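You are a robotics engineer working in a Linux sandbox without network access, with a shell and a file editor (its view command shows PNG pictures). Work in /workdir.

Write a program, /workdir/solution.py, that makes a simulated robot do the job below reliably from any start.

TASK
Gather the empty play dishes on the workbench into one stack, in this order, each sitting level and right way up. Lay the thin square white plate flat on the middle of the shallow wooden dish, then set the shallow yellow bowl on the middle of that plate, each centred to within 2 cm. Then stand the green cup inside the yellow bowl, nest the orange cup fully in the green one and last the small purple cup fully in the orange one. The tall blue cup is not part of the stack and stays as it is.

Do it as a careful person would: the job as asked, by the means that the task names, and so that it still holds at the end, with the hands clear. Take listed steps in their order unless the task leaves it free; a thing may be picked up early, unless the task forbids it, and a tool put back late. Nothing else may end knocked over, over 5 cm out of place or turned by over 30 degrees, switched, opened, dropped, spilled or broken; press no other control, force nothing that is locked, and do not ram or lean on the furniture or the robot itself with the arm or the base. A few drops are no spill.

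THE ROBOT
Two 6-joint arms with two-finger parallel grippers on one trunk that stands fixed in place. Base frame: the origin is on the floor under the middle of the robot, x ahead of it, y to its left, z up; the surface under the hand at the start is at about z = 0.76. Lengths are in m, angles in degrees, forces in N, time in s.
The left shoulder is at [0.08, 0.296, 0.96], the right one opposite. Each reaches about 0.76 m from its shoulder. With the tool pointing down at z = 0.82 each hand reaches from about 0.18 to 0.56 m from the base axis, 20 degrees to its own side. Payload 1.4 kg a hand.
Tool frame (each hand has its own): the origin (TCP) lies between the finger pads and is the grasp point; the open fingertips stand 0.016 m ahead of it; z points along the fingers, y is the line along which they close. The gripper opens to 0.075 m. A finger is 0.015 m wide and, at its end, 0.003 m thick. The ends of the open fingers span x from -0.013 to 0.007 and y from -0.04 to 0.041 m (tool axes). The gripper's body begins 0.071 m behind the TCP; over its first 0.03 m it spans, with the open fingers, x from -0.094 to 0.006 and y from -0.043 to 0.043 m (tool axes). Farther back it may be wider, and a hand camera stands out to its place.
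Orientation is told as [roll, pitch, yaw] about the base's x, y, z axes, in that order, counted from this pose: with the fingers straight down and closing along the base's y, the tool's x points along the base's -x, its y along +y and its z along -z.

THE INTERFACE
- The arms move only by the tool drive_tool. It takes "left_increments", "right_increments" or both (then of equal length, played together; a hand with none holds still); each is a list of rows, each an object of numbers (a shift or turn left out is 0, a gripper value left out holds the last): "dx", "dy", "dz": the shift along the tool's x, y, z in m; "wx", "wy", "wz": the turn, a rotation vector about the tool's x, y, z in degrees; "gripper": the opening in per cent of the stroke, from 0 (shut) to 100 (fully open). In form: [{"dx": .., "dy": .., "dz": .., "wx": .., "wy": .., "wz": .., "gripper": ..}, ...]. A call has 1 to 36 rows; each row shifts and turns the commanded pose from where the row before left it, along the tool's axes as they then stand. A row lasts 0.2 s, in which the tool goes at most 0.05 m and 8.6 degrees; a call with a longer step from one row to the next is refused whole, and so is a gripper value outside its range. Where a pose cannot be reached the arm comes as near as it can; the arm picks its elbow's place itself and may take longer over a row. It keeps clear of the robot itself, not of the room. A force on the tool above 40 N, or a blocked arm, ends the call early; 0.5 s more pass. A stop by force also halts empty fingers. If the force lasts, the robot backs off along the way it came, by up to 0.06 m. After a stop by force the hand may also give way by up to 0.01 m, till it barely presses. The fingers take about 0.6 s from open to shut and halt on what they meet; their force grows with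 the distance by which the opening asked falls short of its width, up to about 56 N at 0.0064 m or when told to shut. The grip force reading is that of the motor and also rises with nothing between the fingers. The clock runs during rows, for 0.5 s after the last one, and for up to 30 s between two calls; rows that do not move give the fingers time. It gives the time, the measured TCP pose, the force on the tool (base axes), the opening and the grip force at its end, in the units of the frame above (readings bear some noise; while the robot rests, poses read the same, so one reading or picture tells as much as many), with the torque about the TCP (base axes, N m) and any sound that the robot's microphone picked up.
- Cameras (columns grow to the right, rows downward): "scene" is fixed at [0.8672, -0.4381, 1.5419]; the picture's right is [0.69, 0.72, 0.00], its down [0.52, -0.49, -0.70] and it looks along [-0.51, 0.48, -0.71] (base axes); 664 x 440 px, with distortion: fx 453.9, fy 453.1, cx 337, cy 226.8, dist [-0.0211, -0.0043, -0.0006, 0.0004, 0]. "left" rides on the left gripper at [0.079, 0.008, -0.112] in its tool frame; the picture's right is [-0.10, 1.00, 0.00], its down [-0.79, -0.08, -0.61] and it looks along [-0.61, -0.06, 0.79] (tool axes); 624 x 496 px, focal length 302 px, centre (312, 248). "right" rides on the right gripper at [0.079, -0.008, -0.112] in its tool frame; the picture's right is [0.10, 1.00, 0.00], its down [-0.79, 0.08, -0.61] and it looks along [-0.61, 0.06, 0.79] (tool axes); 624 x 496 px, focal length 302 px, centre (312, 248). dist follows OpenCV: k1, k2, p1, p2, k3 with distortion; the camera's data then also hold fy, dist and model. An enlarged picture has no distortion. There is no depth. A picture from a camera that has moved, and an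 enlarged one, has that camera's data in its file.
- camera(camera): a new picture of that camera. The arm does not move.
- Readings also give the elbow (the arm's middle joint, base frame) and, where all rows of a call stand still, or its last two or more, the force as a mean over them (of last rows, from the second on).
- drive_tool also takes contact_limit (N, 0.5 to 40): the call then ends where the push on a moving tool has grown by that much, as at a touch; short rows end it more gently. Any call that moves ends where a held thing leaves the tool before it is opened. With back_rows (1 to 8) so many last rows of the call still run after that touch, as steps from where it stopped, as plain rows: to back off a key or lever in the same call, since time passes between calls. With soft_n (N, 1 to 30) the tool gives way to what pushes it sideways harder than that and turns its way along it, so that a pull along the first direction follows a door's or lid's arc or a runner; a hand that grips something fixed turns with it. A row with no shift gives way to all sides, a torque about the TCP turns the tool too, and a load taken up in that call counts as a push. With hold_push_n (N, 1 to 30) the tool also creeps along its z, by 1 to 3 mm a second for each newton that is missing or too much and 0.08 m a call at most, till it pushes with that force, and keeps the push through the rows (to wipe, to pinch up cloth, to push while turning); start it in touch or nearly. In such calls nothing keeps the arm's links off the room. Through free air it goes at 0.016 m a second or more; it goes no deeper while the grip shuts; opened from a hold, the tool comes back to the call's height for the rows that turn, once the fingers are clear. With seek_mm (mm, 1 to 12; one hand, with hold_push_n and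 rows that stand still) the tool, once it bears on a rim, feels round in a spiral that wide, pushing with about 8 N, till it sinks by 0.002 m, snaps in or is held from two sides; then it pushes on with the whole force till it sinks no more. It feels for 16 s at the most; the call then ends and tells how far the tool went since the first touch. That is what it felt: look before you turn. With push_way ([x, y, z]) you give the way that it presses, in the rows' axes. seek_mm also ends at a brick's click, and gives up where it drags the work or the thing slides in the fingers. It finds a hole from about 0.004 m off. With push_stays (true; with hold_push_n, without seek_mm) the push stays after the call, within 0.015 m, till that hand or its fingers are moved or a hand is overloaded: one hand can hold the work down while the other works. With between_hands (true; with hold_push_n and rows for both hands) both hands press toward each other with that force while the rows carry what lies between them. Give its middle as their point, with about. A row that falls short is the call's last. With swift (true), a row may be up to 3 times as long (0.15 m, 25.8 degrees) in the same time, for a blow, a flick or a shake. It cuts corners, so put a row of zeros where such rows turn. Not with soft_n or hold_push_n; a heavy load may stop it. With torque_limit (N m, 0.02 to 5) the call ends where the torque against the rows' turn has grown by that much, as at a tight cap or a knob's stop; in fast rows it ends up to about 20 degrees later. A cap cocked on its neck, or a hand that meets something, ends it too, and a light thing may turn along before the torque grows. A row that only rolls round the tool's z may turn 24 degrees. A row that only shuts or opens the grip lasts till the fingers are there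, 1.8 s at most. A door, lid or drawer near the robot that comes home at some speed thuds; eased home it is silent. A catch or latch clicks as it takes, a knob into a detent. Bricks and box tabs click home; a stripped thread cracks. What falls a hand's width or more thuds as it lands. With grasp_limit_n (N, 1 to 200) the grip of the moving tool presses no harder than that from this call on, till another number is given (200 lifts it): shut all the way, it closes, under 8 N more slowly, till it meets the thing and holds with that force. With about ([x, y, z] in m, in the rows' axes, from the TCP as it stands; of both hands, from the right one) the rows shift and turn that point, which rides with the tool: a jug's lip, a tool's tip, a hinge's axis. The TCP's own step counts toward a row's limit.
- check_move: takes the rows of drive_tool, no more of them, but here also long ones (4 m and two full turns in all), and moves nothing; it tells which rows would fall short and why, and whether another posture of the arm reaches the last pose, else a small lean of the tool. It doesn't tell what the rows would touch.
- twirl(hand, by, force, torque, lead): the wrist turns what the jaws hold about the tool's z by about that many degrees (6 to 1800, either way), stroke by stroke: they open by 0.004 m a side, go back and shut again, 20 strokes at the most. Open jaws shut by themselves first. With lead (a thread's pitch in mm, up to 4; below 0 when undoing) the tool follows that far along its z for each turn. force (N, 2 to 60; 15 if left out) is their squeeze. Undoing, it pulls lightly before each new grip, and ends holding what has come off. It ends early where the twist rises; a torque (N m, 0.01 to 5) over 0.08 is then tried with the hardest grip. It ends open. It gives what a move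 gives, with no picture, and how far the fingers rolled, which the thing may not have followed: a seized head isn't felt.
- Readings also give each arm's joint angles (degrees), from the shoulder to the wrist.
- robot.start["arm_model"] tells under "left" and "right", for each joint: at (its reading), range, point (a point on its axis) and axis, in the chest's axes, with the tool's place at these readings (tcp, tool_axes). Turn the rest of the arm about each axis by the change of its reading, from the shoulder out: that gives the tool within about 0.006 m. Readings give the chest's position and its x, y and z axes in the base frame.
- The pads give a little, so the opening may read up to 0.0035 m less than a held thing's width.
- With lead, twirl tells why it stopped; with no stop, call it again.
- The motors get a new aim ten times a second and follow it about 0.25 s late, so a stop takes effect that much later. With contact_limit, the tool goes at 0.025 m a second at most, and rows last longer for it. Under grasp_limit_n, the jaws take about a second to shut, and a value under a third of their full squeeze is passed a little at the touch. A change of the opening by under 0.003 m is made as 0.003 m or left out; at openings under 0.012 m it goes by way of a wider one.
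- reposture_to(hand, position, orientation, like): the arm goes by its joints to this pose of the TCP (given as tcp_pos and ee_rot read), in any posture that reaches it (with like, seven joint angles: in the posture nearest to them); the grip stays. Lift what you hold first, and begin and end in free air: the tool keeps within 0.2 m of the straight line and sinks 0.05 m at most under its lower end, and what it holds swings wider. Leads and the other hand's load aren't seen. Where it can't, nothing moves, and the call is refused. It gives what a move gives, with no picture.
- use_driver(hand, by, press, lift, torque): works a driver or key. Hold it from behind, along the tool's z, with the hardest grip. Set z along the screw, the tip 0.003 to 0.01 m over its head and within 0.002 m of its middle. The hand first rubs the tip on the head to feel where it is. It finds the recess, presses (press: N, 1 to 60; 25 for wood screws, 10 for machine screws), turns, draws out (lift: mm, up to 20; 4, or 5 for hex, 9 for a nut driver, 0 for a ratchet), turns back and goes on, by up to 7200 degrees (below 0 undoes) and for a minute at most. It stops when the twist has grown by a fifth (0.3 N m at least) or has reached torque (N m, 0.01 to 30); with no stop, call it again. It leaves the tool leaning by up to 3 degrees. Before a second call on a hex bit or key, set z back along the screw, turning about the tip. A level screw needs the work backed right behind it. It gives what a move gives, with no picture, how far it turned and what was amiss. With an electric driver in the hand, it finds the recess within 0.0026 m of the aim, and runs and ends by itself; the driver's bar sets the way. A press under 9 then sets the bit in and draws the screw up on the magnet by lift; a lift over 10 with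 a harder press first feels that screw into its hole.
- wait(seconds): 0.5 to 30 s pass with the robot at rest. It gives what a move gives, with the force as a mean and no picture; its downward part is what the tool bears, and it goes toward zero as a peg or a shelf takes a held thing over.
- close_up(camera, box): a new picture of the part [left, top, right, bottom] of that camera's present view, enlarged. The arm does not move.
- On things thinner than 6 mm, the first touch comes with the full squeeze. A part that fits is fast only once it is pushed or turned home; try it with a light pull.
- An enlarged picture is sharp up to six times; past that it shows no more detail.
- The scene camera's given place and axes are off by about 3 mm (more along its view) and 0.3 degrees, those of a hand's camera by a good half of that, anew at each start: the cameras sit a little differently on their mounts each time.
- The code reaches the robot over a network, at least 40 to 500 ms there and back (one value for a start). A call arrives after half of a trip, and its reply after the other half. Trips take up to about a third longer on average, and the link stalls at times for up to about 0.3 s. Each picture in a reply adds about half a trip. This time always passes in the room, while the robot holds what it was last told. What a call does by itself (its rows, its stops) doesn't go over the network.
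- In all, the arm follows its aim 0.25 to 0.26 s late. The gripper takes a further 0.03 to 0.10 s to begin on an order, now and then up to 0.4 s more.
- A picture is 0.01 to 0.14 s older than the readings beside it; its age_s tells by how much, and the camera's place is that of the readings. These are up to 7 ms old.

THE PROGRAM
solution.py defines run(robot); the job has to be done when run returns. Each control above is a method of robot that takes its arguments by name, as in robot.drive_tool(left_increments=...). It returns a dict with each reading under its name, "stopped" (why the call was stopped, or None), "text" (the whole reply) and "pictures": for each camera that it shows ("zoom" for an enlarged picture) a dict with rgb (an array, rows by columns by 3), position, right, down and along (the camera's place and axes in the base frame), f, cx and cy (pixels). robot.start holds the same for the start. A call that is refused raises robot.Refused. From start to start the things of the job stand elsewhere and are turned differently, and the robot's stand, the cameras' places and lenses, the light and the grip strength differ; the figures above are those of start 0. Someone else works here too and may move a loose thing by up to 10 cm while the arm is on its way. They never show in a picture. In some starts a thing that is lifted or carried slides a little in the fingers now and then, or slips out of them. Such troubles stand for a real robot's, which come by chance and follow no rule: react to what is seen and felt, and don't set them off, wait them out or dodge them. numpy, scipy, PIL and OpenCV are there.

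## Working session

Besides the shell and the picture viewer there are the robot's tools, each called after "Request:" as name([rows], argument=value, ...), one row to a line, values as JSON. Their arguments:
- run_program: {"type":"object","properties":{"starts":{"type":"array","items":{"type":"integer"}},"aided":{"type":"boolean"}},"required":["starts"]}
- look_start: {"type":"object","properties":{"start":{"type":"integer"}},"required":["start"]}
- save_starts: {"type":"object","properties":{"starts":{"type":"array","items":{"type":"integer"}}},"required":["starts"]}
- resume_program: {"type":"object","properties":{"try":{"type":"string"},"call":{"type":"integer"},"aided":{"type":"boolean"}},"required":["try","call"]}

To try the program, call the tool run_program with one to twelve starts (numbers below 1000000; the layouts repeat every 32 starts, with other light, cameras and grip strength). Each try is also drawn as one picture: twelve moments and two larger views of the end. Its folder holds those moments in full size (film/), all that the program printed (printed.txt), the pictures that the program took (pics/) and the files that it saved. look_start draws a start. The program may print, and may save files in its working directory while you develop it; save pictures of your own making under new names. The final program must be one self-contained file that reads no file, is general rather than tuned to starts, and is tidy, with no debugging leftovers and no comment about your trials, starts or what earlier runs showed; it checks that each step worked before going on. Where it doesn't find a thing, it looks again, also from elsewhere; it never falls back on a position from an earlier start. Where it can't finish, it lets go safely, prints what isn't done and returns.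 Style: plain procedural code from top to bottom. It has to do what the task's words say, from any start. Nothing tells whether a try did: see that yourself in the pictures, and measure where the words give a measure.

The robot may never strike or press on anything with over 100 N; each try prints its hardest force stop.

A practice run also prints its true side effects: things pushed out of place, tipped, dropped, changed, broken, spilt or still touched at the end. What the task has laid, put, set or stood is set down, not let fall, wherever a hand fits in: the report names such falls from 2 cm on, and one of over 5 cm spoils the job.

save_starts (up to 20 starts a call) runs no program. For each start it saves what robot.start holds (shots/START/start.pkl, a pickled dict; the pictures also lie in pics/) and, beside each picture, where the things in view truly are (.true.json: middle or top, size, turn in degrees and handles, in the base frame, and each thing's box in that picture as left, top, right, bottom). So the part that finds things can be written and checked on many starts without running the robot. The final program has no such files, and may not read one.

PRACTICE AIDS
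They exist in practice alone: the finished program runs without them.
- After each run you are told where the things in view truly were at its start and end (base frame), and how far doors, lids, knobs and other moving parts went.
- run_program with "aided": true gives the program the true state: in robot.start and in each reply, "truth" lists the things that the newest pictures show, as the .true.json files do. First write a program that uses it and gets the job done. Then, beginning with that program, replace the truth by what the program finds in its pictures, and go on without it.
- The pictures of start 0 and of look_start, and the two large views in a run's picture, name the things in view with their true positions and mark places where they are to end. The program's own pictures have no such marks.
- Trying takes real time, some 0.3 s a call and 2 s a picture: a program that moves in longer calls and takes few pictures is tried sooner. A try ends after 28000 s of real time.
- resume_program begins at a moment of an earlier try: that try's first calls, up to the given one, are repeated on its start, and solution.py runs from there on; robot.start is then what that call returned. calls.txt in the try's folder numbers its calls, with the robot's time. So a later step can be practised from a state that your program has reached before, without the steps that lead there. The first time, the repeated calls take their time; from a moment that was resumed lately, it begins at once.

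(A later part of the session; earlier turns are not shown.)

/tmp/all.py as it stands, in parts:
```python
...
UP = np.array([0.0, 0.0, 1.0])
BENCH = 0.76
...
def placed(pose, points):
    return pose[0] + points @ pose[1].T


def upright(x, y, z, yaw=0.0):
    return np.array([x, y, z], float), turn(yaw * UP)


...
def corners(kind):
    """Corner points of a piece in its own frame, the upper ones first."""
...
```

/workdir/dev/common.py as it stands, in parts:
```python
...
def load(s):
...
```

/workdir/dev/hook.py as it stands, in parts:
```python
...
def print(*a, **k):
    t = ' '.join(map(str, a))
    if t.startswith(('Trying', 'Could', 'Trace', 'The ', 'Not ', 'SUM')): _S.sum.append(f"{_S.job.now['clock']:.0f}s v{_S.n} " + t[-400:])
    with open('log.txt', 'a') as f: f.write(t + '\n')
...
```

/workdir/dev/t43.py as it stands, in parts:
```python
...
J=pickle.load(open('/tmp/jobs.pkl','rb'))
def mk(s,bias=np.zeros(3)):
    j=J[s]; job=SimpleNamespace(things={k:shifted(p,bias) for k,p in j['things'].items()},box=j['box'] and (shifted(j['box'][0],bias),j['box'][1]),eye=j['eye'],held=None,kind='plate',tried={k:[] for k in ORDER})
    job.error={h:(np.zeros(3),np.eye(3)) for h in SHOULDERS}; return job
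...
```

Request:
run_program(starts=[208,209,204,205,203,305], aided=true)

```text
start 208: the program ran to its end; ended at 127 s after 66 calls; force stops 0; side effects: none; picture: runs/064_start208/film.png
truly, at the start (base frame, m): art tile middle [0.5, -0.25, 0.862], turned 90.0 degrees; coin dish middle [0.468, -0.103, 0.766], turned 60.0 degrees; bubble trough middle [0.454, 0.078, 0.781], turned 168.0 degrees; big nesting cup middle [0.406, 0.249, 0.79], turned 29.0 degrees; bubble cup top [0.454, 0.078, 0.764], turned 168.0 degrees; middle nesting cup middle [0.306, -0.092, 0.788], turned -3.0 degrees; small nesting cup middle [0.325, 0.002, 0.786], turned -175.0 degrees; nest cup top [0.306, -0.092, 0.764], turned -3.0 degrees; plastic cup middle [0.5, -0.25, 0.81], turned 90.0 degrees; rechargeable cell middle [0.597, -0.345, 0.791], turned -90.0 degrees; circuit board contact flap middle [0.66, -0.452, 0.83], turned to -0.0 degrees (shut 0.0, open 115.0); game disc middle [0.64, 0.099, 0.791], turned -90.0 degrees
truly, at the end (base frame, m): art tile middle [0.481, -0.096, 0.766], turned 58.0 degrees; coin dish middle [0.467, -0.104, 0.766], turned 60.0 degrees; bubble trough middle [0.454, 0.078, 0.781], turned 168.0 degrees; big nesting cup middle [0.406, 0.249, 0.79], turned 29.0 degrees; bubble cup top [0.454, 0.078, 0.764], turned 168.0 degrees; middle nesting cup middle [0.306, -0.092, 0.788], turned -3.0 degrees; small nesting cup middle [0.325, 0.002, 0.786], turned -175.0 degrees; nest cup top [0.306, -0.092, 0.764], turned -3.0 degrees; plastic cup middle [0.5, -0.25, 0.81], turned 90.0 degrees; circuit board contact flap middle [0.66, -0.452, 0.83], turned to -0.0 degrees (shut 0.0, open 115.0); rechargeable cell middle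 [0.597, -0.345, 0.791], turned -90.0 degrees
truly, parts that move: circuit board contact flap turns from 0 (shut) to 115 (open) degrees: -0 at the start, -0 to -0 on the way, -0 at the end; disc polisher lid turns from 0 (shut) to 100 (open) degrees: -0 at the start, -0 to -0 on the way, -0 at the end; counting coin bank reset button slides from 0 (shut) to 3 (open) mm: -0 at the start, -0 to -0 on the way, -0 at the end; disc polisher crank turns from 0 (shut) to 360 (open) degrees: 0 at the start, 0 to 0 on the way, 0 at the end; toy safe number button slides from 0 (shut) to 3 (open) mm: -0 at the start, -0 to -0 on the way, -0 at the end; cell tester test button slides from 0 (shut) to 3 (open) mm: -0 at the start, -0 to -0 on the way, -0 at the end; cell tester contact flap turns from 0 (shut) to 115 (open) degrees: -0 at the start, -0 to -0 on the way, -0 at the end
62s v16 SUM stood err [2.4 7.1 8.8] tilt 61 / 61
87s v18 SUM seen 7.3 off [16. 16.  4.] yaw -6 tilt 5 dish [0.468, -0.103, 0.766]
126s v22 SUM seen 0.0 off [14.  8.  0.] yaw -2 tilt 0 dish [0.467, -0.104, 0.766]

start 209: the program ran to its end; ended at 119 s after 65 calls; force stops 0; side effects: none; picture: runs/064_start209/film.png
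truly, at the start (base frame, m): art tile middle [0.55, -0.25, 0.862], turned 90.0 degrees; coin dish middle [0.528, -0.004, 0.766], turned -160.0 degrees; bubble trough middle [0.539, 0.18, 0.781], turned -177.0 degrees; big nesting cup middle [0.383, 0.143, 0.79], turned -4.0 degrees; bubble cup top [0.539, 0.18, 0.764], turned -177.0 degrees; middle nesting cup middle [0.383, -0.144, 0.788], turned -54.0 degrees; nest cup top [0.383, 0.143, 0.764], turned -4.0 degrees; small nesting cup middle [0.369, -0.021, 0.786], turned -68.0 degrees; nest cup top [0.383, -0.144, 0.764], turned -54.0 degrees; plastic cup middle [0.55, -0.25, 0.81], turned 90.0 degrees
truly, at the end (base frame, m): art tile middle [0.545, -0.002, 0.77], turned 115.0 degrees; coin dish middle [0.528, -0.004, 0.766], turned -160.0 degrees; bubble trough middle [0.539, 0.18, 0.781], turned -177.0 degrees; big nesting cup middle [0.383, 0.143, 0.79], turned -4.0 degrees; bubble cup top [0.539, 0.18, 0.764], turned -177.0 degrees; middle nesting cup middle [0.383, -0.144, 0.788], turned -54.0 degrees; small nesting cup middle [0.369, -0.021, 0.786], turned -68.0 degrees
truly, parts that move: disc polisher lid turns from 0 (shut) to 100 (open) degrees: -0 at the start, -0 to -0 on the way, -0 at the end; disc polisher crank turns from 0 (shut) to 360 (open) degrees: 0 at the start, 0 to 0 on the way, 0 at the end; cell tester contact flap turns from 0 (shut) to 115 (open) degrees: -0 at the start, -0 to -0 on the way, -0 at the end; cell tester test button slides from 0 (shut) to 3 (open) mm: -0 at the start, -0 to -0 on the way, -0 at the end; orange bench drawer slides from 0 (shut) to 400 (open) mm: 0 at the start, 0 to 0 on the way, 0 at the end
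75s v20 SUM stood err [ 1.3 -4.9  8. ] tilt 54 / 54
103s v22 SUM seen 4.9 off [17.  2.  4.] yaw 5 tilt 5 dish [0.528, -0.004, 0.766]
103s v22 Trying again: no hand can reach the plate.
103s v24 SUM seen 4.9 off [17.  2.  4.] yaw 5 tilt 5 dish [0.528, -0.004, 0.766]
103s v24 Trying again: no hand can reach the plate.
103s v26 SUM seen 4.9 off [17.  2.  4.] yaw 5 tilt 5 dish [0.528, -0.004, 0.766]
103s v26 Trying again: no hand can reach the plate.
103s v28 SUM seen 4.9 off [17.  2.  4.] yaw 5 tilt 5 dish [0.528, -0.004, 0.766]
103s v28 Trying again: no hand can reach the plate.
103s v30 SUM seen 4.9 off [17.  2.  4.] yaw 5 tilt 5 dish [0.528, -0.004, 0.766]
103s v30 Trying again: no hand can reach the plate.
103s v32 SUM seen 4.9 off [17.  2.  4.] yaw 5 tilt 5 dish [0.528, -0.004, 0.766]

start 204: the program ran to its end; ended at 83 s after 52 calls; force stops 0; side effects: none; picture: runs/064_start204/film.png
truly, at the start (base frame, m): art tile middle [0.6, -0.25, 0.862], turned 90.0 degrees; coin dish middle [0.566, 0.007, 0.766], turned -121.0 degrees; bubble trough middle [0.593, 0.246, 0.781], turned -121.0 degrees; big nesting cup middle [0.511, 0.403, 0.79], turned 104.0 degrees; bubble cup top [0.593, 0.246, 0.764], turned -121.0 degrees; middle nesting cup middle [0.421, 0.08, 0.788], turned -4.0 degrees; nest cup top [0.511, 0.403, 0.764], turned 104.0 degrees; small nesting cup middle [0.422, 0.179, 0.786], turned 133.0 degrees; nest cup top [0.421, 0.08, 0.764], turned -4.0 degrees; plastic cup middle [0.6, -0.25, 0.81], turned 90.0 degrees
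truly, at the end (base frame, m): art tile middle [0.553, 0.012, 0.766], turned 57.0 degrees; coin dish middle [0.566, 0.007, 0.766], turned -121.0 degrees; bubble trough middle [0.593, 0.246, 0.781], turned -121.0 degrees; big nesting cup middle [0.511, 0.403, 0.79], turned 104.0 degrees; bubble cup top [0.593, 0.246, 0.764], turned -121.0 degrees; middle nesting cup middle [0.421, 0.08, 0.788], turned -4.0 degrees; nest cup top [0.511, 0.403, 0.764], turned 104.0 degrees; small nesting cup middle [0.422, 0.179, 0.786], turned 133.0 degrees; nest cup top [0.421, 0.08, 0.764], turned -4.0 degrees
truly, parts that move: cell tester test button slides from 0 (shut) to 3 (open) mm: -0 at the start, -0 to -0 on the way, -0 at the end; circuit board contact flap turns from 0 (shut) to 115 (open) degrees: -0 at the start, -0 to -0 on the way, -0 at the end; cell tester contact flap turns from 0 (shut) to 115 (open) degrees: -0 at the start, -0 to -0 on the way, -0 at the end; disc polisher lid turns from 0 (shut) to 100 (open) degrees: -0 at the start, -0 to -0 on the way, -0 at the end; disc polisher crank turns from 0 (shut) to 360 (open) degrees: 0 at the start, 0 to 0 on the way, 0 at the end
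57s v16 SUM stood err [-5.2 -2.   8.4] tilt 40 / 40
82s v18 SUM seen 0.0 off [-13.   5.   0.] yaw -2 tilt 0 dish [0.566, 0.007, 0.766]

start 205: the program ran to its end; ended at 124 s after 60 calls; force stops 0; side effects: none; picture: runs/064_start205/film.png
truly, at the start (base frame, m): art tile middle [0.6, -0.3, 0.862], turned 90.0 degrees; coin dish middle [0.595, -0.114, 0.766], turned 1.0 degrees; bubble trough middle [0.6, 0.189, 0.781], turned 90.0 degrees; big nesting cup middle [0.499, 0.367, 0.79], turned 66.0 degrees; bubble cup top [0.6, 0.189, 0.764], turned 90.0 degrees; middle nesting cup middle [0.427, -0.051, 0.788], turned -120.0 degrees; nest cup top [0.499, 0.367, 0.764], turned 66.0 degrees; small nesting cup middle [0.5, 0.075, 0.786], turned 51.0 degrees; nest cup top [0.427, -0.051, 0.764], turned -120.0 degrees; plastic cup middle [0.6, -0.3, 0.81], turned 90.0 degrees
truly, at the end (base frame, m): art tile middle [0.601, -0.124, 0.766], turned -171.0 degrees; coin dish middle [0.595, -0.114, 0.766], turned 1.0 degrees; bubble trough middle [0.6, 0.189, 0.781], turned 90.0 degrees; big nesting cup middle [0.499, 0.367, 0.79], turned 66.0 degrees; bubble cup top [0.6, 0.189, 0.764], turned 90.0 degrees; middle nesting cup middle [0.427, -0.051, 0.788], turned -120.0 degrees; nest cup top [0.499, 0.367, 0.764], turned 66.0 degrees; small nesting cup middle [0.5, 0.075, 0.786], turned 51.0 degrees; nest cup top [0.427, -0.051, 0.764], turned -120.0 degrees
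truly, parts that move: cell tester test button slides from 0 (shut) to 3 (open) mm: -0 at the start, -0 to -0 on the way, -0 at the end; disc polisher crank turns from 0 (shut) to 360 (open) degrees: 0 at the start, 0 to 0 on the way, 0 at the end; cell tester contact flap turns from 0 (shut) to 115 (open) degrees: -0 at the start, -0 to -0 on the way, -0 at the end; disc polisher lid turns from 0 (shut) to 100 (open) degrees: -0 at the start, -0 to -0 on the way, -0 at the end
62s v16 SUM stood err [ 3.4 -4.1  7.1] tilt 56 / 54
86s v18 SUM seen 4.8 off [  6. -14.   4.] yaw 10 tilt 5 dish [0.595, -0.114, 0.766]
124s v22 SUM seen 0.0 off [  6. -10.   0.] yaw 8 tilt 0 dish [0.595, -0.114, 0.766]

start 203: the program ran to its end; ended at 148 s after 75 calls; force stops 0; side effects: none; picture: runs/064_start203/film.png
truly, at the start (base frame, m): art tile middle [0.55, -0.25, 0.862], turned 90.0 degrees; coin dish middle [0.506, 0.174, 0.766], turned -94.0 degrees; bubble trough middle [0.549, 0.31, 0.781], turned -177.0 degrees; big nesting cup middle [0.409, 0.329, 0.79], turned -169.0 degrees; bubble cup top [0.549, 0.31, 0.764], turned -177.0 degrees; middle nesting cup middle [0.372, 0.087, 0.788], turned 46.0 degrees; nest cup top [0.409, 0.329, 0.764], turned -169.0 degrees; small nesting cup middle [0.376, 0.229, 0.786], turned 152.0 degrees; nest cup top [0.372, 0.087, 0.764], turned 46.0 degrees; plastic cup middle [0.55, -0.25, 0.81], turned 90.0 degrees; rechargeable cell middle [0.647, -0.345, 0.791], turned -90.0 degrees; game disc middle [0.69, 0.249, 0.791], turned -90.0 degrees; cell tester test button middle [0.66, -0.25, 0.789], slid to -0.0 (shut 0.0, open 0.003); disc stand middle [0.69, 0.249, 0.778], turned 90.0 degrees; rechargeable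 cell middle [0.689, -0.345, 0.791], turned -90.0 degrees
truly, at the end (base frame, m): art tile middle [0.497, 0.172, 0.766], turned 80.0 degrees; coin dish middle [0.506, 0.174, 0.766], turned -94.0 degrees; bubble trough middle [0.549, 0.31, 0.781], turned -177.0 degrees; big nesting cup middle [0.409, 0.329, 0.79], turned -169.0 degrees; bubble cup top [0.549, 0.31, 0.764], turned -177.0 degrees; middle nesting cup middle [0.372, 0.087, 0.788], turned 46.0 degrees; small nesting cup middle [0.376, 0.229, 0.786], turned 152.0 degrees
truly, parts that move: cell tester test button slides from 0 (shut) to 3 (open) mm: -0 at the start, -0 to -0 on the way, -0 at the end; disc polisher lid turns from 0 (shut) to 100 (open) degrees: -0 at the start, -0 to -0 on the way, -0 at the end; disc polisher crank turns from 0 (shut) to 360 (open) degrees: 0 at the start, 0 to 0 on the way, 0 at the end; counting coin bank reset button slides from 0 (shut) to 3 (open) mm: -0 at the start, -0 to -0 on the way, -0 at the end; toy safe number button slides from 0 (shut) to 3 (open) mm: -0 at the start, -0 to -0 on the way, -0 at the end; cell tester contact flap turns from 0 (shut) to 115 (open) degrees: -0 at the start, -0 to -0 on the way, -0 at the end; toy safe door turns from 0 (shut) to 110 (open) degrees: 0 at the start, 0 to 0 on the way, 0 at the end; orange bench drawer slides from 0 (shut) to 400 (open) mm: 0 at the start, 0 to 0 on the way, 0 at the end
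54s v12 Trying again: the dish is out of reach with that grasp.
120s v22 SUM stood err [-6.  -2.   7.3] tilt 40 / 40
148s v24 SUM seen 0.0 off [-9. -2.  0.] yaw -6 tilt 0 dish [0.506, 0.174, 0.766]

start 305: the program ran to its end; ended at 106 s after 63 calls; force stops 0; side effects: none; picture: runs/064_start305/film.png
truly, at the start (base frame, m): art tile middle [0.55, -0.25, 0.862], turned 90.0 degrees; coin dish middle [0.528, -0.004, 0.766], turned -160.0 degrees; bubble trough middle [0.539, 0.18, 0.781], turned -177.0 degrees; big nesting cup middle [0.383, 0.143, 0.79], turned -4.0 degrees; bubble cup top [0.539, 0.18, 0.764], turned -177.0 degrees; middle nesting cup middle [0.383, -0.144, 0.788], turned -54.0 degrees; nest cup top [0.383, 0.143, 0.764], turned -4.0 degrees; small nesting cup middle [0.369, -0.021, 0.786], turned -68.0 degrees; nest cup top [0.383, -0.144, 0.764], turned -54.0 degrees; plastic cup middle [0.55, -0.25, 0.81], turned 90.0 degrees
truly, at the end (base frame, m): art tile middle [0.53, 0.015, 0.766], turned -150.0 degrees; coin dish middle [0.525, 0.003, 0.766], turned -159.0 degrees; bubble trough middle [0.539, 0.18, 0.781], turned -177.0 degrees; big nesting cup middle [0.383, 0.143, 0.79], turned -4.0 degrees; bubble cup top [0.539, 0.18, 0.764], turned -177.0 degrees; middle nesting cup middle [0.383, -0.144, 0.788], turned -54.0 degrees; nest cup top [0.383, 0.143, 0.764], turned -4.0 degrees; small nesting cup middle [0.369, -0.021, 0.786], turned -68.0 degrees; nest cup top [0.383, -0.144, 0.764], turned -54.0 degrees
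truly, parts that move: disc polisher lid turns from 0 (shut) to 100 (open) degrees: -0 at the start, -0 to -0 on the way, -0 at the end; disc polisher crank turns from 0 (shut) to 360 (open) degrees: 0 at the start, 0 to 0 on the way, 0 at the end; cell tester contact flap turns from 0 (shut) to 115 (open) degrees: -0 at the start, -0 to -0 on the way, -0 at the end; circuit board contact flap turns from 0 (shut) to 115 (open) degrees: -0 at the start, -0 to -0 on the way, -0 at the end
78s v25 SUM stood err [1.4 6.9 0.3] tilt 61 / 61
105s v27 SUM seen 0.0 off [ 5. 12.  0.] yaw 9 tilt 0 dish [0.525, 0.003, 0.766]
```

```bash
cd /workdir/dev; cat > t50.py <<'EOF'
exec(open('/workdir/dev/t43.py').read().split("def one")[0])
import json,glob
rows=[]
for s in sorted(J):
    f=glob.glob(f'/workdir/shots/{s}/pics/*scene.true.json')
    if not f: continue
    T=json.load(open(f[0])); T=T if isinstance(T,list) else T.get('things',T)
    T={t['name']:t for t in T}
    if 'disc polisher' not in T or 'coin dish' not in T or not J[s]['box']: continue
    b,d=T['disc polisher'],T['coin dish']
    if not rows: print(b)
    job=mk(s); dish=job.things['dish']; bias=dish[0]-np.r_[d['centre'][:2],BENCH]
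    true=upright(*(np.array(b['centre'][:2])+bias[:2]),BENCH,np.radians(b['yaw'])),np.array(b['size'])*[.5,.5,1]
    pts=placed(dish,corners('dish')[:16])+0.05*UP
    def g(box):
        l=(pts-box[0][0])@box[0][1]; return np.linalg.norm(np.maximum(abs(l[:,:2])-box[1][:2],0),axis=1).min()*1000
    rows.append((g(true),g(job.box)))
r=np.array(rows); print(len(r),np.percentile(r,[0,5,25,50],axis=0),np.percentile(r[:,0]-r[:,1],[0,5,25,50,75,100]))
EOF
python3 t50.py
```

```text
Traceback (most recent call last):
  File "/workdir/dev/t50.py", line 18, in <module>
    r=np.array(rows); print(len(r),np.percentile(r,[0,5,25,50],axis=0),np.percentile(r[:,0]-r[:,1],[0,5,25,50,75,100]))
                                   ~~~~~~~~~~~~~^^^^^^^^^^^^^^^^^^^^^^
    return _quantile_unchecked(
        a, q, axis, out, overwrite_input, method, keepdims, weights)
    return _ureduce(a,
                    func=_quantile_ureduce_func,
    ...<5 lines>...
                    overwrite_input=overwrite_input,
                    method=method)
    r = func(a, **kwargs)
    result = _quantile(arr,
                       quantiles=q,
    ...<2 lines>...
                       out=out,
                       weights=wgt)
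    slices_having_nans = np.isnan(arr[-1, ...])
                                  ~~~^^^^^^^^^
IndexError: index -1 is out of bounds for axis 0 with size 0
```

```bash
cd /workdir; cat dev/build.sh; wc -l dev/p*.py; ls
```

```text
#!/bin/bash
cd /workdir/dev
cat p1_head.py p2_vision.py p3_arm.py p4_look.py p5_steps.py p6_main.py > /tmp/all.py
if [ "$1" = dev ]; then cat /tmp/all.py hook.py > ../solution.py; elif [ "$1" = x ]; then (grep -v '^ *DBG' /tmp/all.py; cat x1.py) > ../solution.py; else grep -v '^ *DBG' /tmp/all.py > ../solution.py; fi
python3 -m py_compile ../solution.py && wc -l ../solution.py
  134 dev/p1_head.py
  333 dev/p2_vision.py
  261 dev/p3_arm.py
  180 dev/p4_look.py
  540 dev/p5_steps.py
  215 dev/p6_main.py
 1663 total
__pycache__
dev
pics
runs
shots
solution.py
start0
```

```bash
cd /workdir; cat dev/p1_head.py dev/p2_vision.py
```

```text
"""Stack the play dishes: plate on the wooden dish, bowl on the plate, then the three cups."""
from types import SimpleNamespace

import cv2
import numpy as np
from scipy.spatial.transform import Rotation

# Lengths are in m.  A pose is a pair (position, rotation matrix) in the base frame.
# A piece's own frame has its origin in the middle of its underside, with z up.
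UP = np.array([0.0, 0.0, 1.0])
BENCH = 0.76
PLATE_HALF, PLATE_THICK = 0.045, 0.004
DISH_RIM, DISH_HEIGHT, DISH_FLOOR = 0.063, 0.012, 0.004
WALL, FLOOR = 0.002, 0.004
BOX_HEIGHT = 0.092
# The vessels: rim radius, foot radius and height, and their number of flat sides.
ROUND = {"bowl": (0.0525, 0.0363, 0.041), "green": (0.0399, 0.0355, 0.060),
         "orange": (0.0349, 0.031, 0.056), "purple": (0.0293, 0.0255, 0.052),
         "blue": (0.037, 0.028, 0.100)}
SIDES = {"bowl": 20, "green": 16, "orange": 16, "purple": 16, "blue": 16}
# Lowest hue, highest hue and least saturation, once the bench's wood is balanced to WOOD.
HUES = {"bowl": (35, 58, 0.64), "green": (70, 150, 0.40), "orange": (-6, 23, 0.66),
        "purple": (245, 335, 0.28), "blue": (205, 255, 0.2), "box": (100, 205, 0.07),
        "dish": (23, 41, 0.3)}
WOOD = np.array([1.0, 0.745, 0.47])
SQUARE = np.array([[1.0, 1, 0], [-1, 1, 0], [-1, -1, 0], [1, -1, 0]])
ORDER = ["dish", "plate", "bowl", "green", "orange", "purple"]
# Height of each piece's underside in the finished stack.
SEATS = dict(zip(ORDER, BENCH + np.cumsum([0, DISH_FLOOR, PLATE_THICK, 0.0095, FLOOR, FLOOR])))
# At first the plate lies on the blue cup.
PERCH = BENCH + ROUND["blue"][2]
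CUPS, NESTED = ORDER[3:], ORDER[4:]
# The green cup's foot is wider than the bowl's floor.  It rests in the sloping wall, where it can swivel
# about a point this high on its axis.
SWIVEL = 0.014
# How far the cups may lean (degrees) before they are straightened, by the cup that is on top.
MOST_LEAN = {"green": 4.0, "orange": 3.5, "purple": 5.0}
AREA = (0.1, 0.8, -0.75, 0.75)
WORKPLACE = np.mgrid[0.3:0.66:0.05, -0.4:0.56:0.05, BENCH:BENCH + 0.11:0.1].reshape(3, -1).T
MOST_TRIES = 7
# The effort (see there) beyond which a hand leaves the stacking of a vessel to the other one.
RELAY = 5.0
# A place on the bench that both hands reach with ease.
MIDDLE = np.array([0.38, 0, BENCH]), np.eye(3)

# The arms: shoulder places, link lengths and joint ranges (degrees).
SHOULDERS = {"left": np.array([0.06, 0.3, 0.96]), "right": np.array([0.06, -0.3, 0.96])}
SHOULDER, UPPER_ARM, FOREARM, WRIST, HAND, HAND_OFFSET = 0.02, 0.264, 0.2522, 0.0741, 0.166, 0.0443
ELBOW_OFFSET = 13.76
LOWEST = np.array([-120.0, -85, 28, -87, -87, -116])
HIGHEST = np.array([120.0, 116, 172, 87, 87, 116])
FRICTION = np.array([0.13, 0.7, 0.3, 0.2, 0.25, 0.25])
DOWN = np.diag([-1.0, 1.0, -1.0])
CAMERA = np.array([0.079, 0.0, -0.112])
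STROKE, TIP, PINCH_OPENING, LAY_OPENING = 0.075, 0.016, 0.03, 0.05
# Cuts through a finger, from its tip back: z, least x, greatest x and thickness (tool axes).
FINGER = [(0.016, -0.005, 0.007, 0.003), (-0.008, -0.019, 0.007, 0.007), (-0.035, -0.04, 0.007, 0.016),
          (-0.05, -0.065, 0.007, 0.022), (-0.075, -0.094, 0.007, 0.022)]


class Trouble(Exception):
    """A step did not go as it should."""


# ---------------------------------------------------------------- geometry

def unit(v):
    return v / np.maximum(np.linalg.norm(v, axis=-1, keepdims=True), 1e-9)


def turn(rotvec):
    return Rotation.from_rotvec(rotvec).as_matrix()


def rotvec_of(R):
    return Rotation.from_matrix(R).as_rotvec()


def degrees_between(Ra, Rb):
    return np.degrees(np.linalg.norm(rotvec_of(Ra.T @ Rb)))


def compose(a, b):
    return a[0] + a[1] @ b[0], a[1] @ b[1]


def shifted(pose, shift):
    return pose[0] + shift, pose[1]


def inverse(a):
    return -a[1].T @ a[0], a[1].T


def placed(pose, points):
    return pose[0] + points @ pose[1].T


def upright(x, y, z, yaw=0.0):
    return np.array([x, y, z], float), turn(yaw * UP)


def yaw_of(R):
    return np.arctan2(R[1, 0] - R[0, 1], R[0, 0] + R[1, 1])


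def tilt_of(R):
    return np.degrees(np.arccos(np.clip(R[2, 2], -1, 1)))


def levelling(axis, way=UP):
    """The smallest rotation that makes this axis point up, or another way."""
    return turn(unit(np.cross(axis, way)) * np.arccos(np.clip(axis @ way, -1, 1)))


def ring(count):
    angles = np.arange(count) * 2 * np.pi / count
    return np.stack([np.cos(angles), np.sin(angles), 0 * angles], 1)


def corners(kind):
    """Corner points of a piece in its own frame, the upper ones first."""
    if kind == "plate":
        return np.vstack([PLATE_HALF * SQUARE + PLATE_THICK * UP, PLATE_HALF * SQUARE])
    if kind == "dish":
        arc = np.radians([0, 30, 60, 90])
        quarter = DISH_RIM - 0.019 + 0.019 * np.stack([np.cos(arc), np.sin(arc)], 1)
        quarter = np.c_[quarter, np.zeros(4)]
        rim = np.vstack([quarter @ turn(k * np.pi / 2 * UP).T for k in range(4)])
        return np.vstack([rim + (DISH_HEIGHT - 0.001) * UP, rim])
    rim, foot, height = ROUND[kind]
    return np.vstack([rim * ring(SIDES[kind]) + height * UP, foot * ring(SIDES[kind])])


# ---------------------------------------------------------------- pictures

def colour_gain(picture, otherwise):
    """Gains of the colour channels that give the bench's wood its usual colour."""
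    image = cv2.blur(picture["rgb"].astype(np.float32) / 255, (5, 5))
    wood = (abs(cv2.cvtColor(image, cv2.COLOR_RGB2HSV) - [31, 0.54, 0.58]) < [8, 0.16, 0.33]).all(2)
    if wood.mean() < 0.08:
        return otherwise
    return WOOD / np.median(image[wood] / image[wood][:, :1], 0)


def make_view(picture, gain):
    """A picture as a colour-balanced pinhole view."""
    rgb, f = picture["rgb"], picture["f"]
    if "dist" in picture:
        lens = np.array([[f, 0, picture["cx"]], [0, picture.get("fy", f), picture["cy"]], [0, 0, 1]])
        ideal = np.array([[f, 0, picture["cx"]], [0, f, picture["cy"]], [0, 0, 1]])
        rgb = cv2.undistort(rgb, lens, np.array(picture["dist"], float), None, ideal)
    image = cv2.GaussianBlur((rgb * gain / 255).astype(np.float32), (0, 0), 0.8)
    axes = np.array([picture["right"], picture["down"], picture["along"]], float)
    return {"pos": np.array(picture["position"], float), "axes": Rotation.from_matrix(axes).as_matrix(),
            "f": f, "centre": np.array([picture["cx"], picture["cy"]]) - 0.5, "image": image,
            "hsv": cv2.cvtColor(image, cv2.COLOR_RGB2HSV), "free": np.ones(image.shape[:2], np.float32)}


def project(view, points):
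    local = (points - view["pos"]) @ view["axes"].T
    return view["centre"] + view["f"] * local[..., :2] / np.maximum(local[..., 2:], 0.01)


def sample(image, pixels):
    """Interpolated image values at an array of pixels; zero outside the picture."""
    grid = pixels.reshape(-1, pixels.shape[-2], 2).astype(np.float32)
    values = cv2.remap(image, grid[..., 0], grid[..., 1], cv2.INTER_LINEAR)
    return values.reshape(pixels.shape[:-1] + image.shape[2:])


def colour_mask(view, kind):
    hue, saturation, value = cv2.split(view["hsv"])
    if kind == "plate":
        pale = saturation < np.clip(0.7 - 0.55 * value, 0.33, 0.44)
        mask = pale & (value > 0.2) & ((saturation < 0.15) | (hue < 90))
    else:
        low, high, least = HUES[kind]
        off = abs((hue - (low + high) / 2 + 180) % 360 - 180)
        mask = (off < (high - low) / 2) & (saturation > least) & (value > 0.03)
    if kind == "orange":
        # Where glare fills the red channel, orange turns paler and towards yellow.
        mask |= (value > 0.95) & (hue < 33) & (saturation > 0.57)
    if kind == "purple":
        # Where purple mirrors the wood, it turns to a dull pink.
        mask |= ((hue > 325) | (hue < 5)) & (saturation > 0.2) & (saturation < 0.5)
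    if kind == "box":
        # In glare the teal box turns greenish, but then it is bright.
        mask &= (colour_mask(view, "green") == 0) & ((hue > 145) | (value > 0.48))
    return mask.astype(np.float32)


def median_colour(view, points):
    return np.median(sample(view["image"], project(view, points[None]))[0], 0)


def face_mask(view, pose):
    """What has the very colour that the middle of the plate's face shows."""
    colour = median_colour(view, placed(pose, np.vstack([0.01 * ring(8), 0.02 * ring(16)])))
    return (abs(view["image"] - colour).max(2) < 0.1 * colour.max()).astype(np.float32)


def hidden(view, points, others):
    """Which points lie behind one of the other pieces, given as (kind, pose), or deep in the
    bowl, whose glow changes their colour."""
    result = np.zeros(len(points), bool)
    for kind, (p, R) in others:
        start, ray = (points - p) @ R, (view["pos"] - points) @ R
        if kind == "plate":
            t = (PLATE_THICK / 2 - start[:, 2]) / (ray[:, 2] + 1e-9)
            hit = start + t[:, None] * ray
            result |= (t > 0.005) & (t < 1) & (abs(hit[:, :2]).max(1) < PLATE_HALF + 0.003)
        elif kind in ROUND:
            rim, foot, height = ROUND[kind]
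            flare = (rim - foot) / height
            radius = foot + 0.0005 + flare * start[:, 2]
            a = (ray[:, :2] ** 2).sum(1) - (flare * ray[:, 2]) ** 2 + 1e-12
            b = (start[:, :2] * ray[:, :2]).sum(1) - radius * flare * ray[:, 2]
            square = b * b - a * ((start[:, :2] ** 2).sum(1) - radius ** 2)
            for sign in (1, -1):
                t = (-b + sign * np.sqrt(np.maximum(square, 0))) / a
                z = start[:, 2] + t * ray[:, 2]
                result |= (square > 0) & (t > 0) & (t < 1) & (z > -0.001) & (z < height + 0.001)
            floor = start - start[:, 2:] / (ray[:, 2:] + 1e-9) * ray
            result |= (start[:, 2] < -0.003) & (ray[:, 2] > 0) & (np.hypot(*floor[:, :2].T) < foot)
            if kind == "bowl":
                result |= (abs(start[:, 2] - 0.016) < 0.014) & (np.hypot(*start[:, :2].T) < radius + 0.003)
    return result


def outline(view, kind, pose, others, top_only=False):
    """Visible sample points on a piece's edges, with their outward directions in the picture,
    the width in pixels of the bright rim band (zero on the silhouette) and their weights."""
    local = corners(kind)
    n = len(local) // 2
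    points = placed(pose, local[:n] if top_only else local)
    hull = cv2.convexHull(project(view, points).astype(np.float32), returnPoints=False)[:, 0]
    pairs = [] if kind == "dish" else list(zip(hull, np.roll(hull, -1)))
    edges = [(points[a], points[b], 0.0, 1.0 if kind == "plate" or max(a, b) < n else 0.4) for a, b in pairs]
    if kind != "plate" and (view["pos"] - points[0]) @ pose[1][:, 2] > 0.01:
        band = 0.0035 if kind == "dish" else WALL
        middle = points if kind == "dish" else placed(pose, local - WALL / 2 * np.vstack([ring(n), ring(n)]))
        edges += [(middle[a], middle[(a + 1) % n], band, 1.0) for a in range(n)
                  if (a, (a + 1) % n) not in pairs and ((a + 1) % n, a) not in pairs]
    rows = []
    for a, b, band, weight in edges:
        along = np.diff(project(view, np.array([a, b])), axis=0)[0]
        count = int(np.clip(np.linalg.norm(along) / 4, 1, 60))
        normal = unit(np.array([along[1], -along[0]]))
        across = band * unit(np.cross(b - a, pose[1][:, 2]))
        width = abs((project(view, a + across) - project(view, a)) @ normal)
        traits = [*normal, max(width, 1.5) if band else 0, weight, weight / (1 + count / 10)]
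        rows += [[*(a + t * (b - a)), *traits] for t in (np.arange(count) + 0.5) / count]
    rows = np.array(rows)
    seen = sample(view["free"], project(view, rows[None, :, :3]))[0] > 0.99
    rows = rows[seen & ~hidden(view, rows[:, :3], others)]
    return rows[:, :3], rows[:, 3:5], rows[:, 5], rows[:, 6:].T, len(rows) / len(seen)


def find_edges(view, mask, pixels, normals, widths, reach, by_colour, faintest):
    """How far along its normal each sample's edge lies, and whether one was found."""
    steps = np.arange(-reach, reach + 0.01, 0.5)

    def profile(image, shift):
        offsets = steps[None, :] + np.reshape(shift, (-1, 1))
        return sample(image, pixels[:, None] + offsets[..., None] * normals[:, None])

    image = view["image"]
    inside = sum(profile(mask, -k) for k in (1.5, 3, 4.5)) / 3
    outside = sum(profile(mask, k) for k in (1.5, 3, 4.5)) / 3
    if by_colour:
        score = inside - outside - 0.3
    else:
        before, after = profile(image, -0.9), profile(image, 0.9)
        brightness = np.linalg.norm(after + before, axis=2).mean(1, keepdims=True)
        change = np.linalg.norm(after - before, axis=2) / (brightness + 0.1)
        belongs = np.maximum(inside, profile(mask, -8))
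        score = 4 * np.sqrt(change) * (belongs > 0.3) * (1 - 0.5 * outside) - 0.4
    light = np.log(image.sum(2) + 0.08)
    side = widths / 2 + 1.2
    crest = (profile(light, -widths / 5) + profile(light, widths / 5)) / 2
    falls = np.array([crest - profile(light, -side), crest - profile(light, side)])
    ridge = np.sqrt(np.maximum(falls, 0)).sum(0) * (profile(mask, 0) + inside + outside > 0.5) - faintest
    score = np.where(widths[:, None] > 0, ridge, score)
    score = cv2.GaussianBlur(score, (5, 1), 1.0, borderType=cv2.BORDER_REPLICATE)
    best = np.argmax(score * (1 - 0.4 * (steps / reach) ** 2), 1)
    rows, at = np.arange(len(pixels)), np.clip(best, 1, len(steps) - 2)
    left, peak, right = score[rows, at - 1], score[rows, at], score[rows, at + 1]
    shift = np.clip((right - left) / np.maximum(2 * (2 * peak - left - right), 1e-6), -1, 1)
    return steps[at] + 0.5 * shift, (peak > 0) & (best == at)


def refine(view, mask, kind, pose, prior, spread, others, stages, top_only=False):
    """Fit a pose to the picture's edges.  spread holds the six deviations (base axes) expected
    from the prior pose.  Returns the pose, the share of edge points that agree and the share seen."""
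    p, R = pose
    agree = seen = 0.0
    # The dish's rim has to stand out from the grain of the bench.
    faintest = 0.65 if kind == "dish" else 0.22
    for reach, by_colour in stages:
        points, normals, widths, (weights, trust), seen = outline(view, kind, (p, R), others, top_only)
        if len(points) < 10:
            return (p, R), 0.0, seen
        offsets, found = find_edges(view, mask, project(view, points), normals, widths, reach, by_colour, faintest)
        local = (points - view["pos"]) @ view["axes"].T
        depth = local[:, 2:]
        slope = (np.c_[normals, -(normals * local[:, :2]).sum(1) / depth[:, 0]] * view["f"] / depth) @ view["axes"]
        jacobian = np.c_[slope, np.cross(points - p, slope)]
        drift = np.r_[p - prior[0], rotvec_of(R @ prior[1].T)]
        step = np.zeros(6)
        for scale in (1, 0.5, 0.3, 0.25, 0.25):
            w = found * trust / (1 + ((offsets - jacobian @ step) / max(0.6, scale * reach)) ** 2)
            normal = jacobian.T @ (jacobian * w[:, None]) + np.diag(spread ** -2.0)
            step = np.linalg.solve(normal, jacobian.T @ (w * offsets) - drift / spread ** 2)
        p, R = p + step[:3], turn(step[3:]) @ R
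        misfit = (offsets - jacobian @ step) / max(1.2, 0.0007 * view["f"] / depth.mean())
        agree = np.average(found / (1 + misfit ** 4), weights=weights)
    return (p, R), agree, seen


def agreement(result):
    return result[1]


def fit(view, kind, prior, spread, others=(), start=None):
    """The pose of a piece near the prior (or near start), with the two shares of refine."""
    shift, rise, lean, spin = spread
    spread = np.array([shift, shift, rise, *np.radians([lean, lean, spin])])
    start, mask = start or prior, colour_mask(view, kind)
    if kind == "dish":
        view = dict(view, free=view["free"] * (colour_mask(view, "box") + colour_mask(view, "green") == 0))
    size = view["f"] / np.linalg.norm(start[0] - view["pos"])
    reach = float(np.clip(round(0.007 * size), 4, 22))
    coarse = [(reach, True), (reach, True), (max(4, reach // 2), True), (max(4, reach // 3), True)]
    fine = [(max(3, reach // 3), False), (3, False), (3, False), (2.5, False)]
    pose = refine(view, mask, kind, start, prior, spread, others, coarse)[0]
    results = [refine(view, mask, kind, start, prior, spread, others, fine[:1] + fine)] if kind in ROUND else []
    for phase in np.arange(3) * 2 * np.pi / 3 / SIDES[kind] if kind in ROUND else [0.0]:
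        spun = turn(phase * UP)
        results.append(refine(view, mask, kind, (pose[0], pose[1] @ spun), (prior[0], prior[1] @ spun),
                              spread, others, fine))
    from_above = unit(view["pos"] - pose[0]) @ pose[1][:, 2] > 0.35
    if kind == "plate" and from_above and rise < 0.005:
        results.append(refine(view, mask, kind, pose, prior, spread, others, fine, top_only=True))
    elif kind == "plate" and from_above:
        face = mask * face_mask(view, pose)
        pose = refine(view, face, kind, start, prior, spread, others, coarse, top_only=True)[0]
        results.append(refine(view, face, kind, pose, prior, spread, others, fine))
    return max(results, key=agreement)


def best_fit(view, kind, prior, spread, others, starts):
    return max((fit(view, kind, prior, spread, others, start) for start in [prior] + starts), key=agreement)


def best_of(scores, poses, count, apart=0.03):
    """The best few poses that lie well apart."""
    picks = []
    places = np.array([pose[0] for pose in poses])
    scores = np.array(scores, float)
    while len(picks) < count and scores.max() > 0:
        i = scores.argmax()
        picks.append((poses[i], scores[i]))
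        scores[np.linalg.norm(places - places[i], axis=1) < apart] = 0
    return picks


def search_colour(view, kind, z, area, rotations, count):
    """Places at height z within area (x, x, y, y) where a piece's silhouette matches its colour."""
    mask = colour_mask(view, kind) * view["free"]
    local = corners(kind)
    x, y = np.meshgrid(np.arange(area[0], area[1], 0.004), np.arange(area[2], area[3], 0.004))
    grid = np.stack([x, y, z + 0 * x], -1)
    filled = sample(cv2.blur(mask, (9, 9)), project(view, grid + rotations[0] @ local.mean(0)))
    grid = grid[filled > 0.15][:30000]
    if not len(grid):
        return []
    scores = []
    for R in rotations:
        pixels = project(view, grid[:, None] + local @ R.T)
        centre = pixels.mean(1, keepdims=True)
        if kind == "plate":
            rim = np.concatenate([pixels[:, :4] * t + np.roll(pixels[:, :4], 1, 1) * (1 - t)
                                  for t in (0, 0.25, 0.5, 0.75)], 1)
        else:
            rim = np.take_along_axis(pixels, np.argmax(pixels @ ring(14)[:, :2].T, 1)[..., None], 1)
        rings = ((0.4, 0.3), (0.7, 0.35), (0.88, 0.35), (1.15, -0.5), (1.35, -0.5))
        scores.append(sum(w * sample(mask, centre + k * (rim - centre)).mean(1) for k, w in rings))
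    poses = [(p, rotations[i]) for p, i in zip(grid, np.argmax(scores, 0))]
    return best_of(np.max(scores, 0), poses, count)


def search_across(view, group, others, reach, count):
    """Poses for the first of a group of pieces, (kind, pose), that shift the group's outlines onto
    their colours: as if the pieces had been shifted, and as if the camera had been turned."""
    p, R = group[0][1]
    distance = np.linalg.norm(p - view["pos"])
    ray = (p - view["pos"]) / distance
    across = unit(np.cross(ray, view["axes"][1]))
    a, b = np.meshgrid(*[np.arange(-reach, reach, 0.002)] * 2)
    shifts = a.reshape(-1, 1) * across + b.reshape(-1, 1) * np.cross(ray, across)
    turns = turn(np.cross(ray, shifts) / distance)
    scores = np.zeros(len(shifts))
    for kind, pose in group:
        points, normals, widths, _, _ = outline(view, kind, pose, [other for other in others if other[0] != kind])
        used = (widths == 0) | (kind == "dish")
        if used.any():
            pixels = project(view, view["pos"] + np.einsum("kij,nj->kni", turns, points[used] - view["pos"]))
            step = 0.003 * view["f"] / distance * normals[used]
            image = np.log(view["image"].sum(2) + 0.08) if kind == "dish" else colour_mask(view, kind)
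            inner, on, outer = (sample(cv2.blur(image, (3, 3)), pixels + k * step) for k in (-1, 0, 1))
            contrast = np.clip(2 * on - inner - outer, -0.1, 0.3) if kind == "dish" else inner - outer
            scores += (contrast * sample(view["free"], pixels)).sum(1) / (len(points) + 30)
    picks = best_of(scores, list(zip(p + shifts, turns @ R)), count, 0.008)
    return [pose for pose, _ in picks] + [(pose[0], R) for pose, _ in picks[:1]]


def search_dish(view, area, count):
    """Places on the bench where four bright ridges on wood form the dish's square."""
    cell = 0.002
    x, y = np.meshgrid(np.arange(area[0] - 0.1, area[1] + 0.1, cell), np.arange(area[2] - 0.1, area[3] + 0.1, cell))
    pixels = project(view, np.stack([x, y, BENCH + DISH_HEIGHT + 0 * x], -1))
    light = np.log(sample(cv2.GaussianBlur(view["image"].sum(2), (0, 0), 0.5), pixels) + 0.08)
    light = cv2.GaussianBlur(light, (0, 0), 0.8)
    wood = cv2.erode(sample(colour_mask(view, "dish") * view["free"], pixels), np.ones((3, 3)))
    xx, xy, yy = (cv2.Sobel(light, cv2.CV_32F, i, 2 - i) / 4 for i in (2, 1, 0))
    yaws = np.radians(np.arange(0, 90, 3))
    scores = []
    for yaw in yaws:
        sides = []
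        for k in range(4):
            c, s = np.cos(yaw + k * np.pi / 2), np.sin(yaw + k * np.pi / 2)
            ridge = np.clip(-(c * c * xx + 2 * c * s * xy + s * s * yy) / 0.025, -0.2, 1) * wood
            total = np.zeros_like(ridge)
            for t in np.linspace(-0.045, 0.045, 12):
                dx, dy = round((DISH_RIM * c - t * s) / cell), round((DISH_RIM * s + t * c) / cell)
                total += np.roll(ridge, (-dy, -dx), (0, 1))
            sides.append(total / 12)
        scores.append(np.sort(sides, 0)[:3].mean(0))
    score, yaw = np.max(scores, 0), yaws[np.argmax(scores, 0)]
    keep = (score > 0.1) & (score == cv2.dilate(score, np.ones((5, 5))))
    keep &= (x > area[0]) & (x < area[1]) & (y > area[2]) & (y < area[3])
    poses = [upright(a, b, BENCH, c) for a, b, c in zip(x[keep], y[keep], yaw[keep])]
    return best_of(score[keep], poses, count) if poses else []


def search(view, kind, z, area, count=1):
    """Candidate poses, with scores, of a piece that stands level at height z."""
    if kind == "dish":
        return search_dish(view, area, count)
    yaws = np.radians(np.arange(0, 90, 10)) if kind == "plate" else [0.0]
    return search_colour(view, kind, z, area, [turn(yaw * UP) for yaw in yaws], count)


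def find_box(view, near):
    """The teal box next to a place, as a block (pose, half sizes), or None."""
    mask = cv2.morphologyEx(colour_mask(view, "box"), cv2.MORPH_CLOSE, np.ones((7, 7)))
    x, y = np.meshgrid(near[0] + np.arange(-0.32, 0.32, 0.01), near[1] + np.arange(-0.32, 0.32, 0.01))
    top = sample(mask, project(view, np.stack([x, y, BENCH + BOX_HEIGHT + 0 * x], -1))) > 0.5
    count, labels = cv2.connectedComponents(cv2.morphologyEx(top.astype(np.uint8), cv2.MORPH_OPEN, np.ones((5, 5))))
    parts = [np.stack([x[labels == i], y[labels == i]], 1) for i in range(1, count)]
    parts = [part for part in parts if np.ptp(part, axis=0).max() < 0.32]
    if not parts:
        return None
    part = max(parts, key=lambda part: len(part) / np.linalg.norm(part.mean(0) - near[:2]) ** 2)
    middle, size, angle = cv2.minAreaRect(part.astype(np.float32))
    return upright(*middle, BENCH, np.radians(angle)), np.r_[np.array(size) / 2 + 0.015, BOX_HEIGHT]
```

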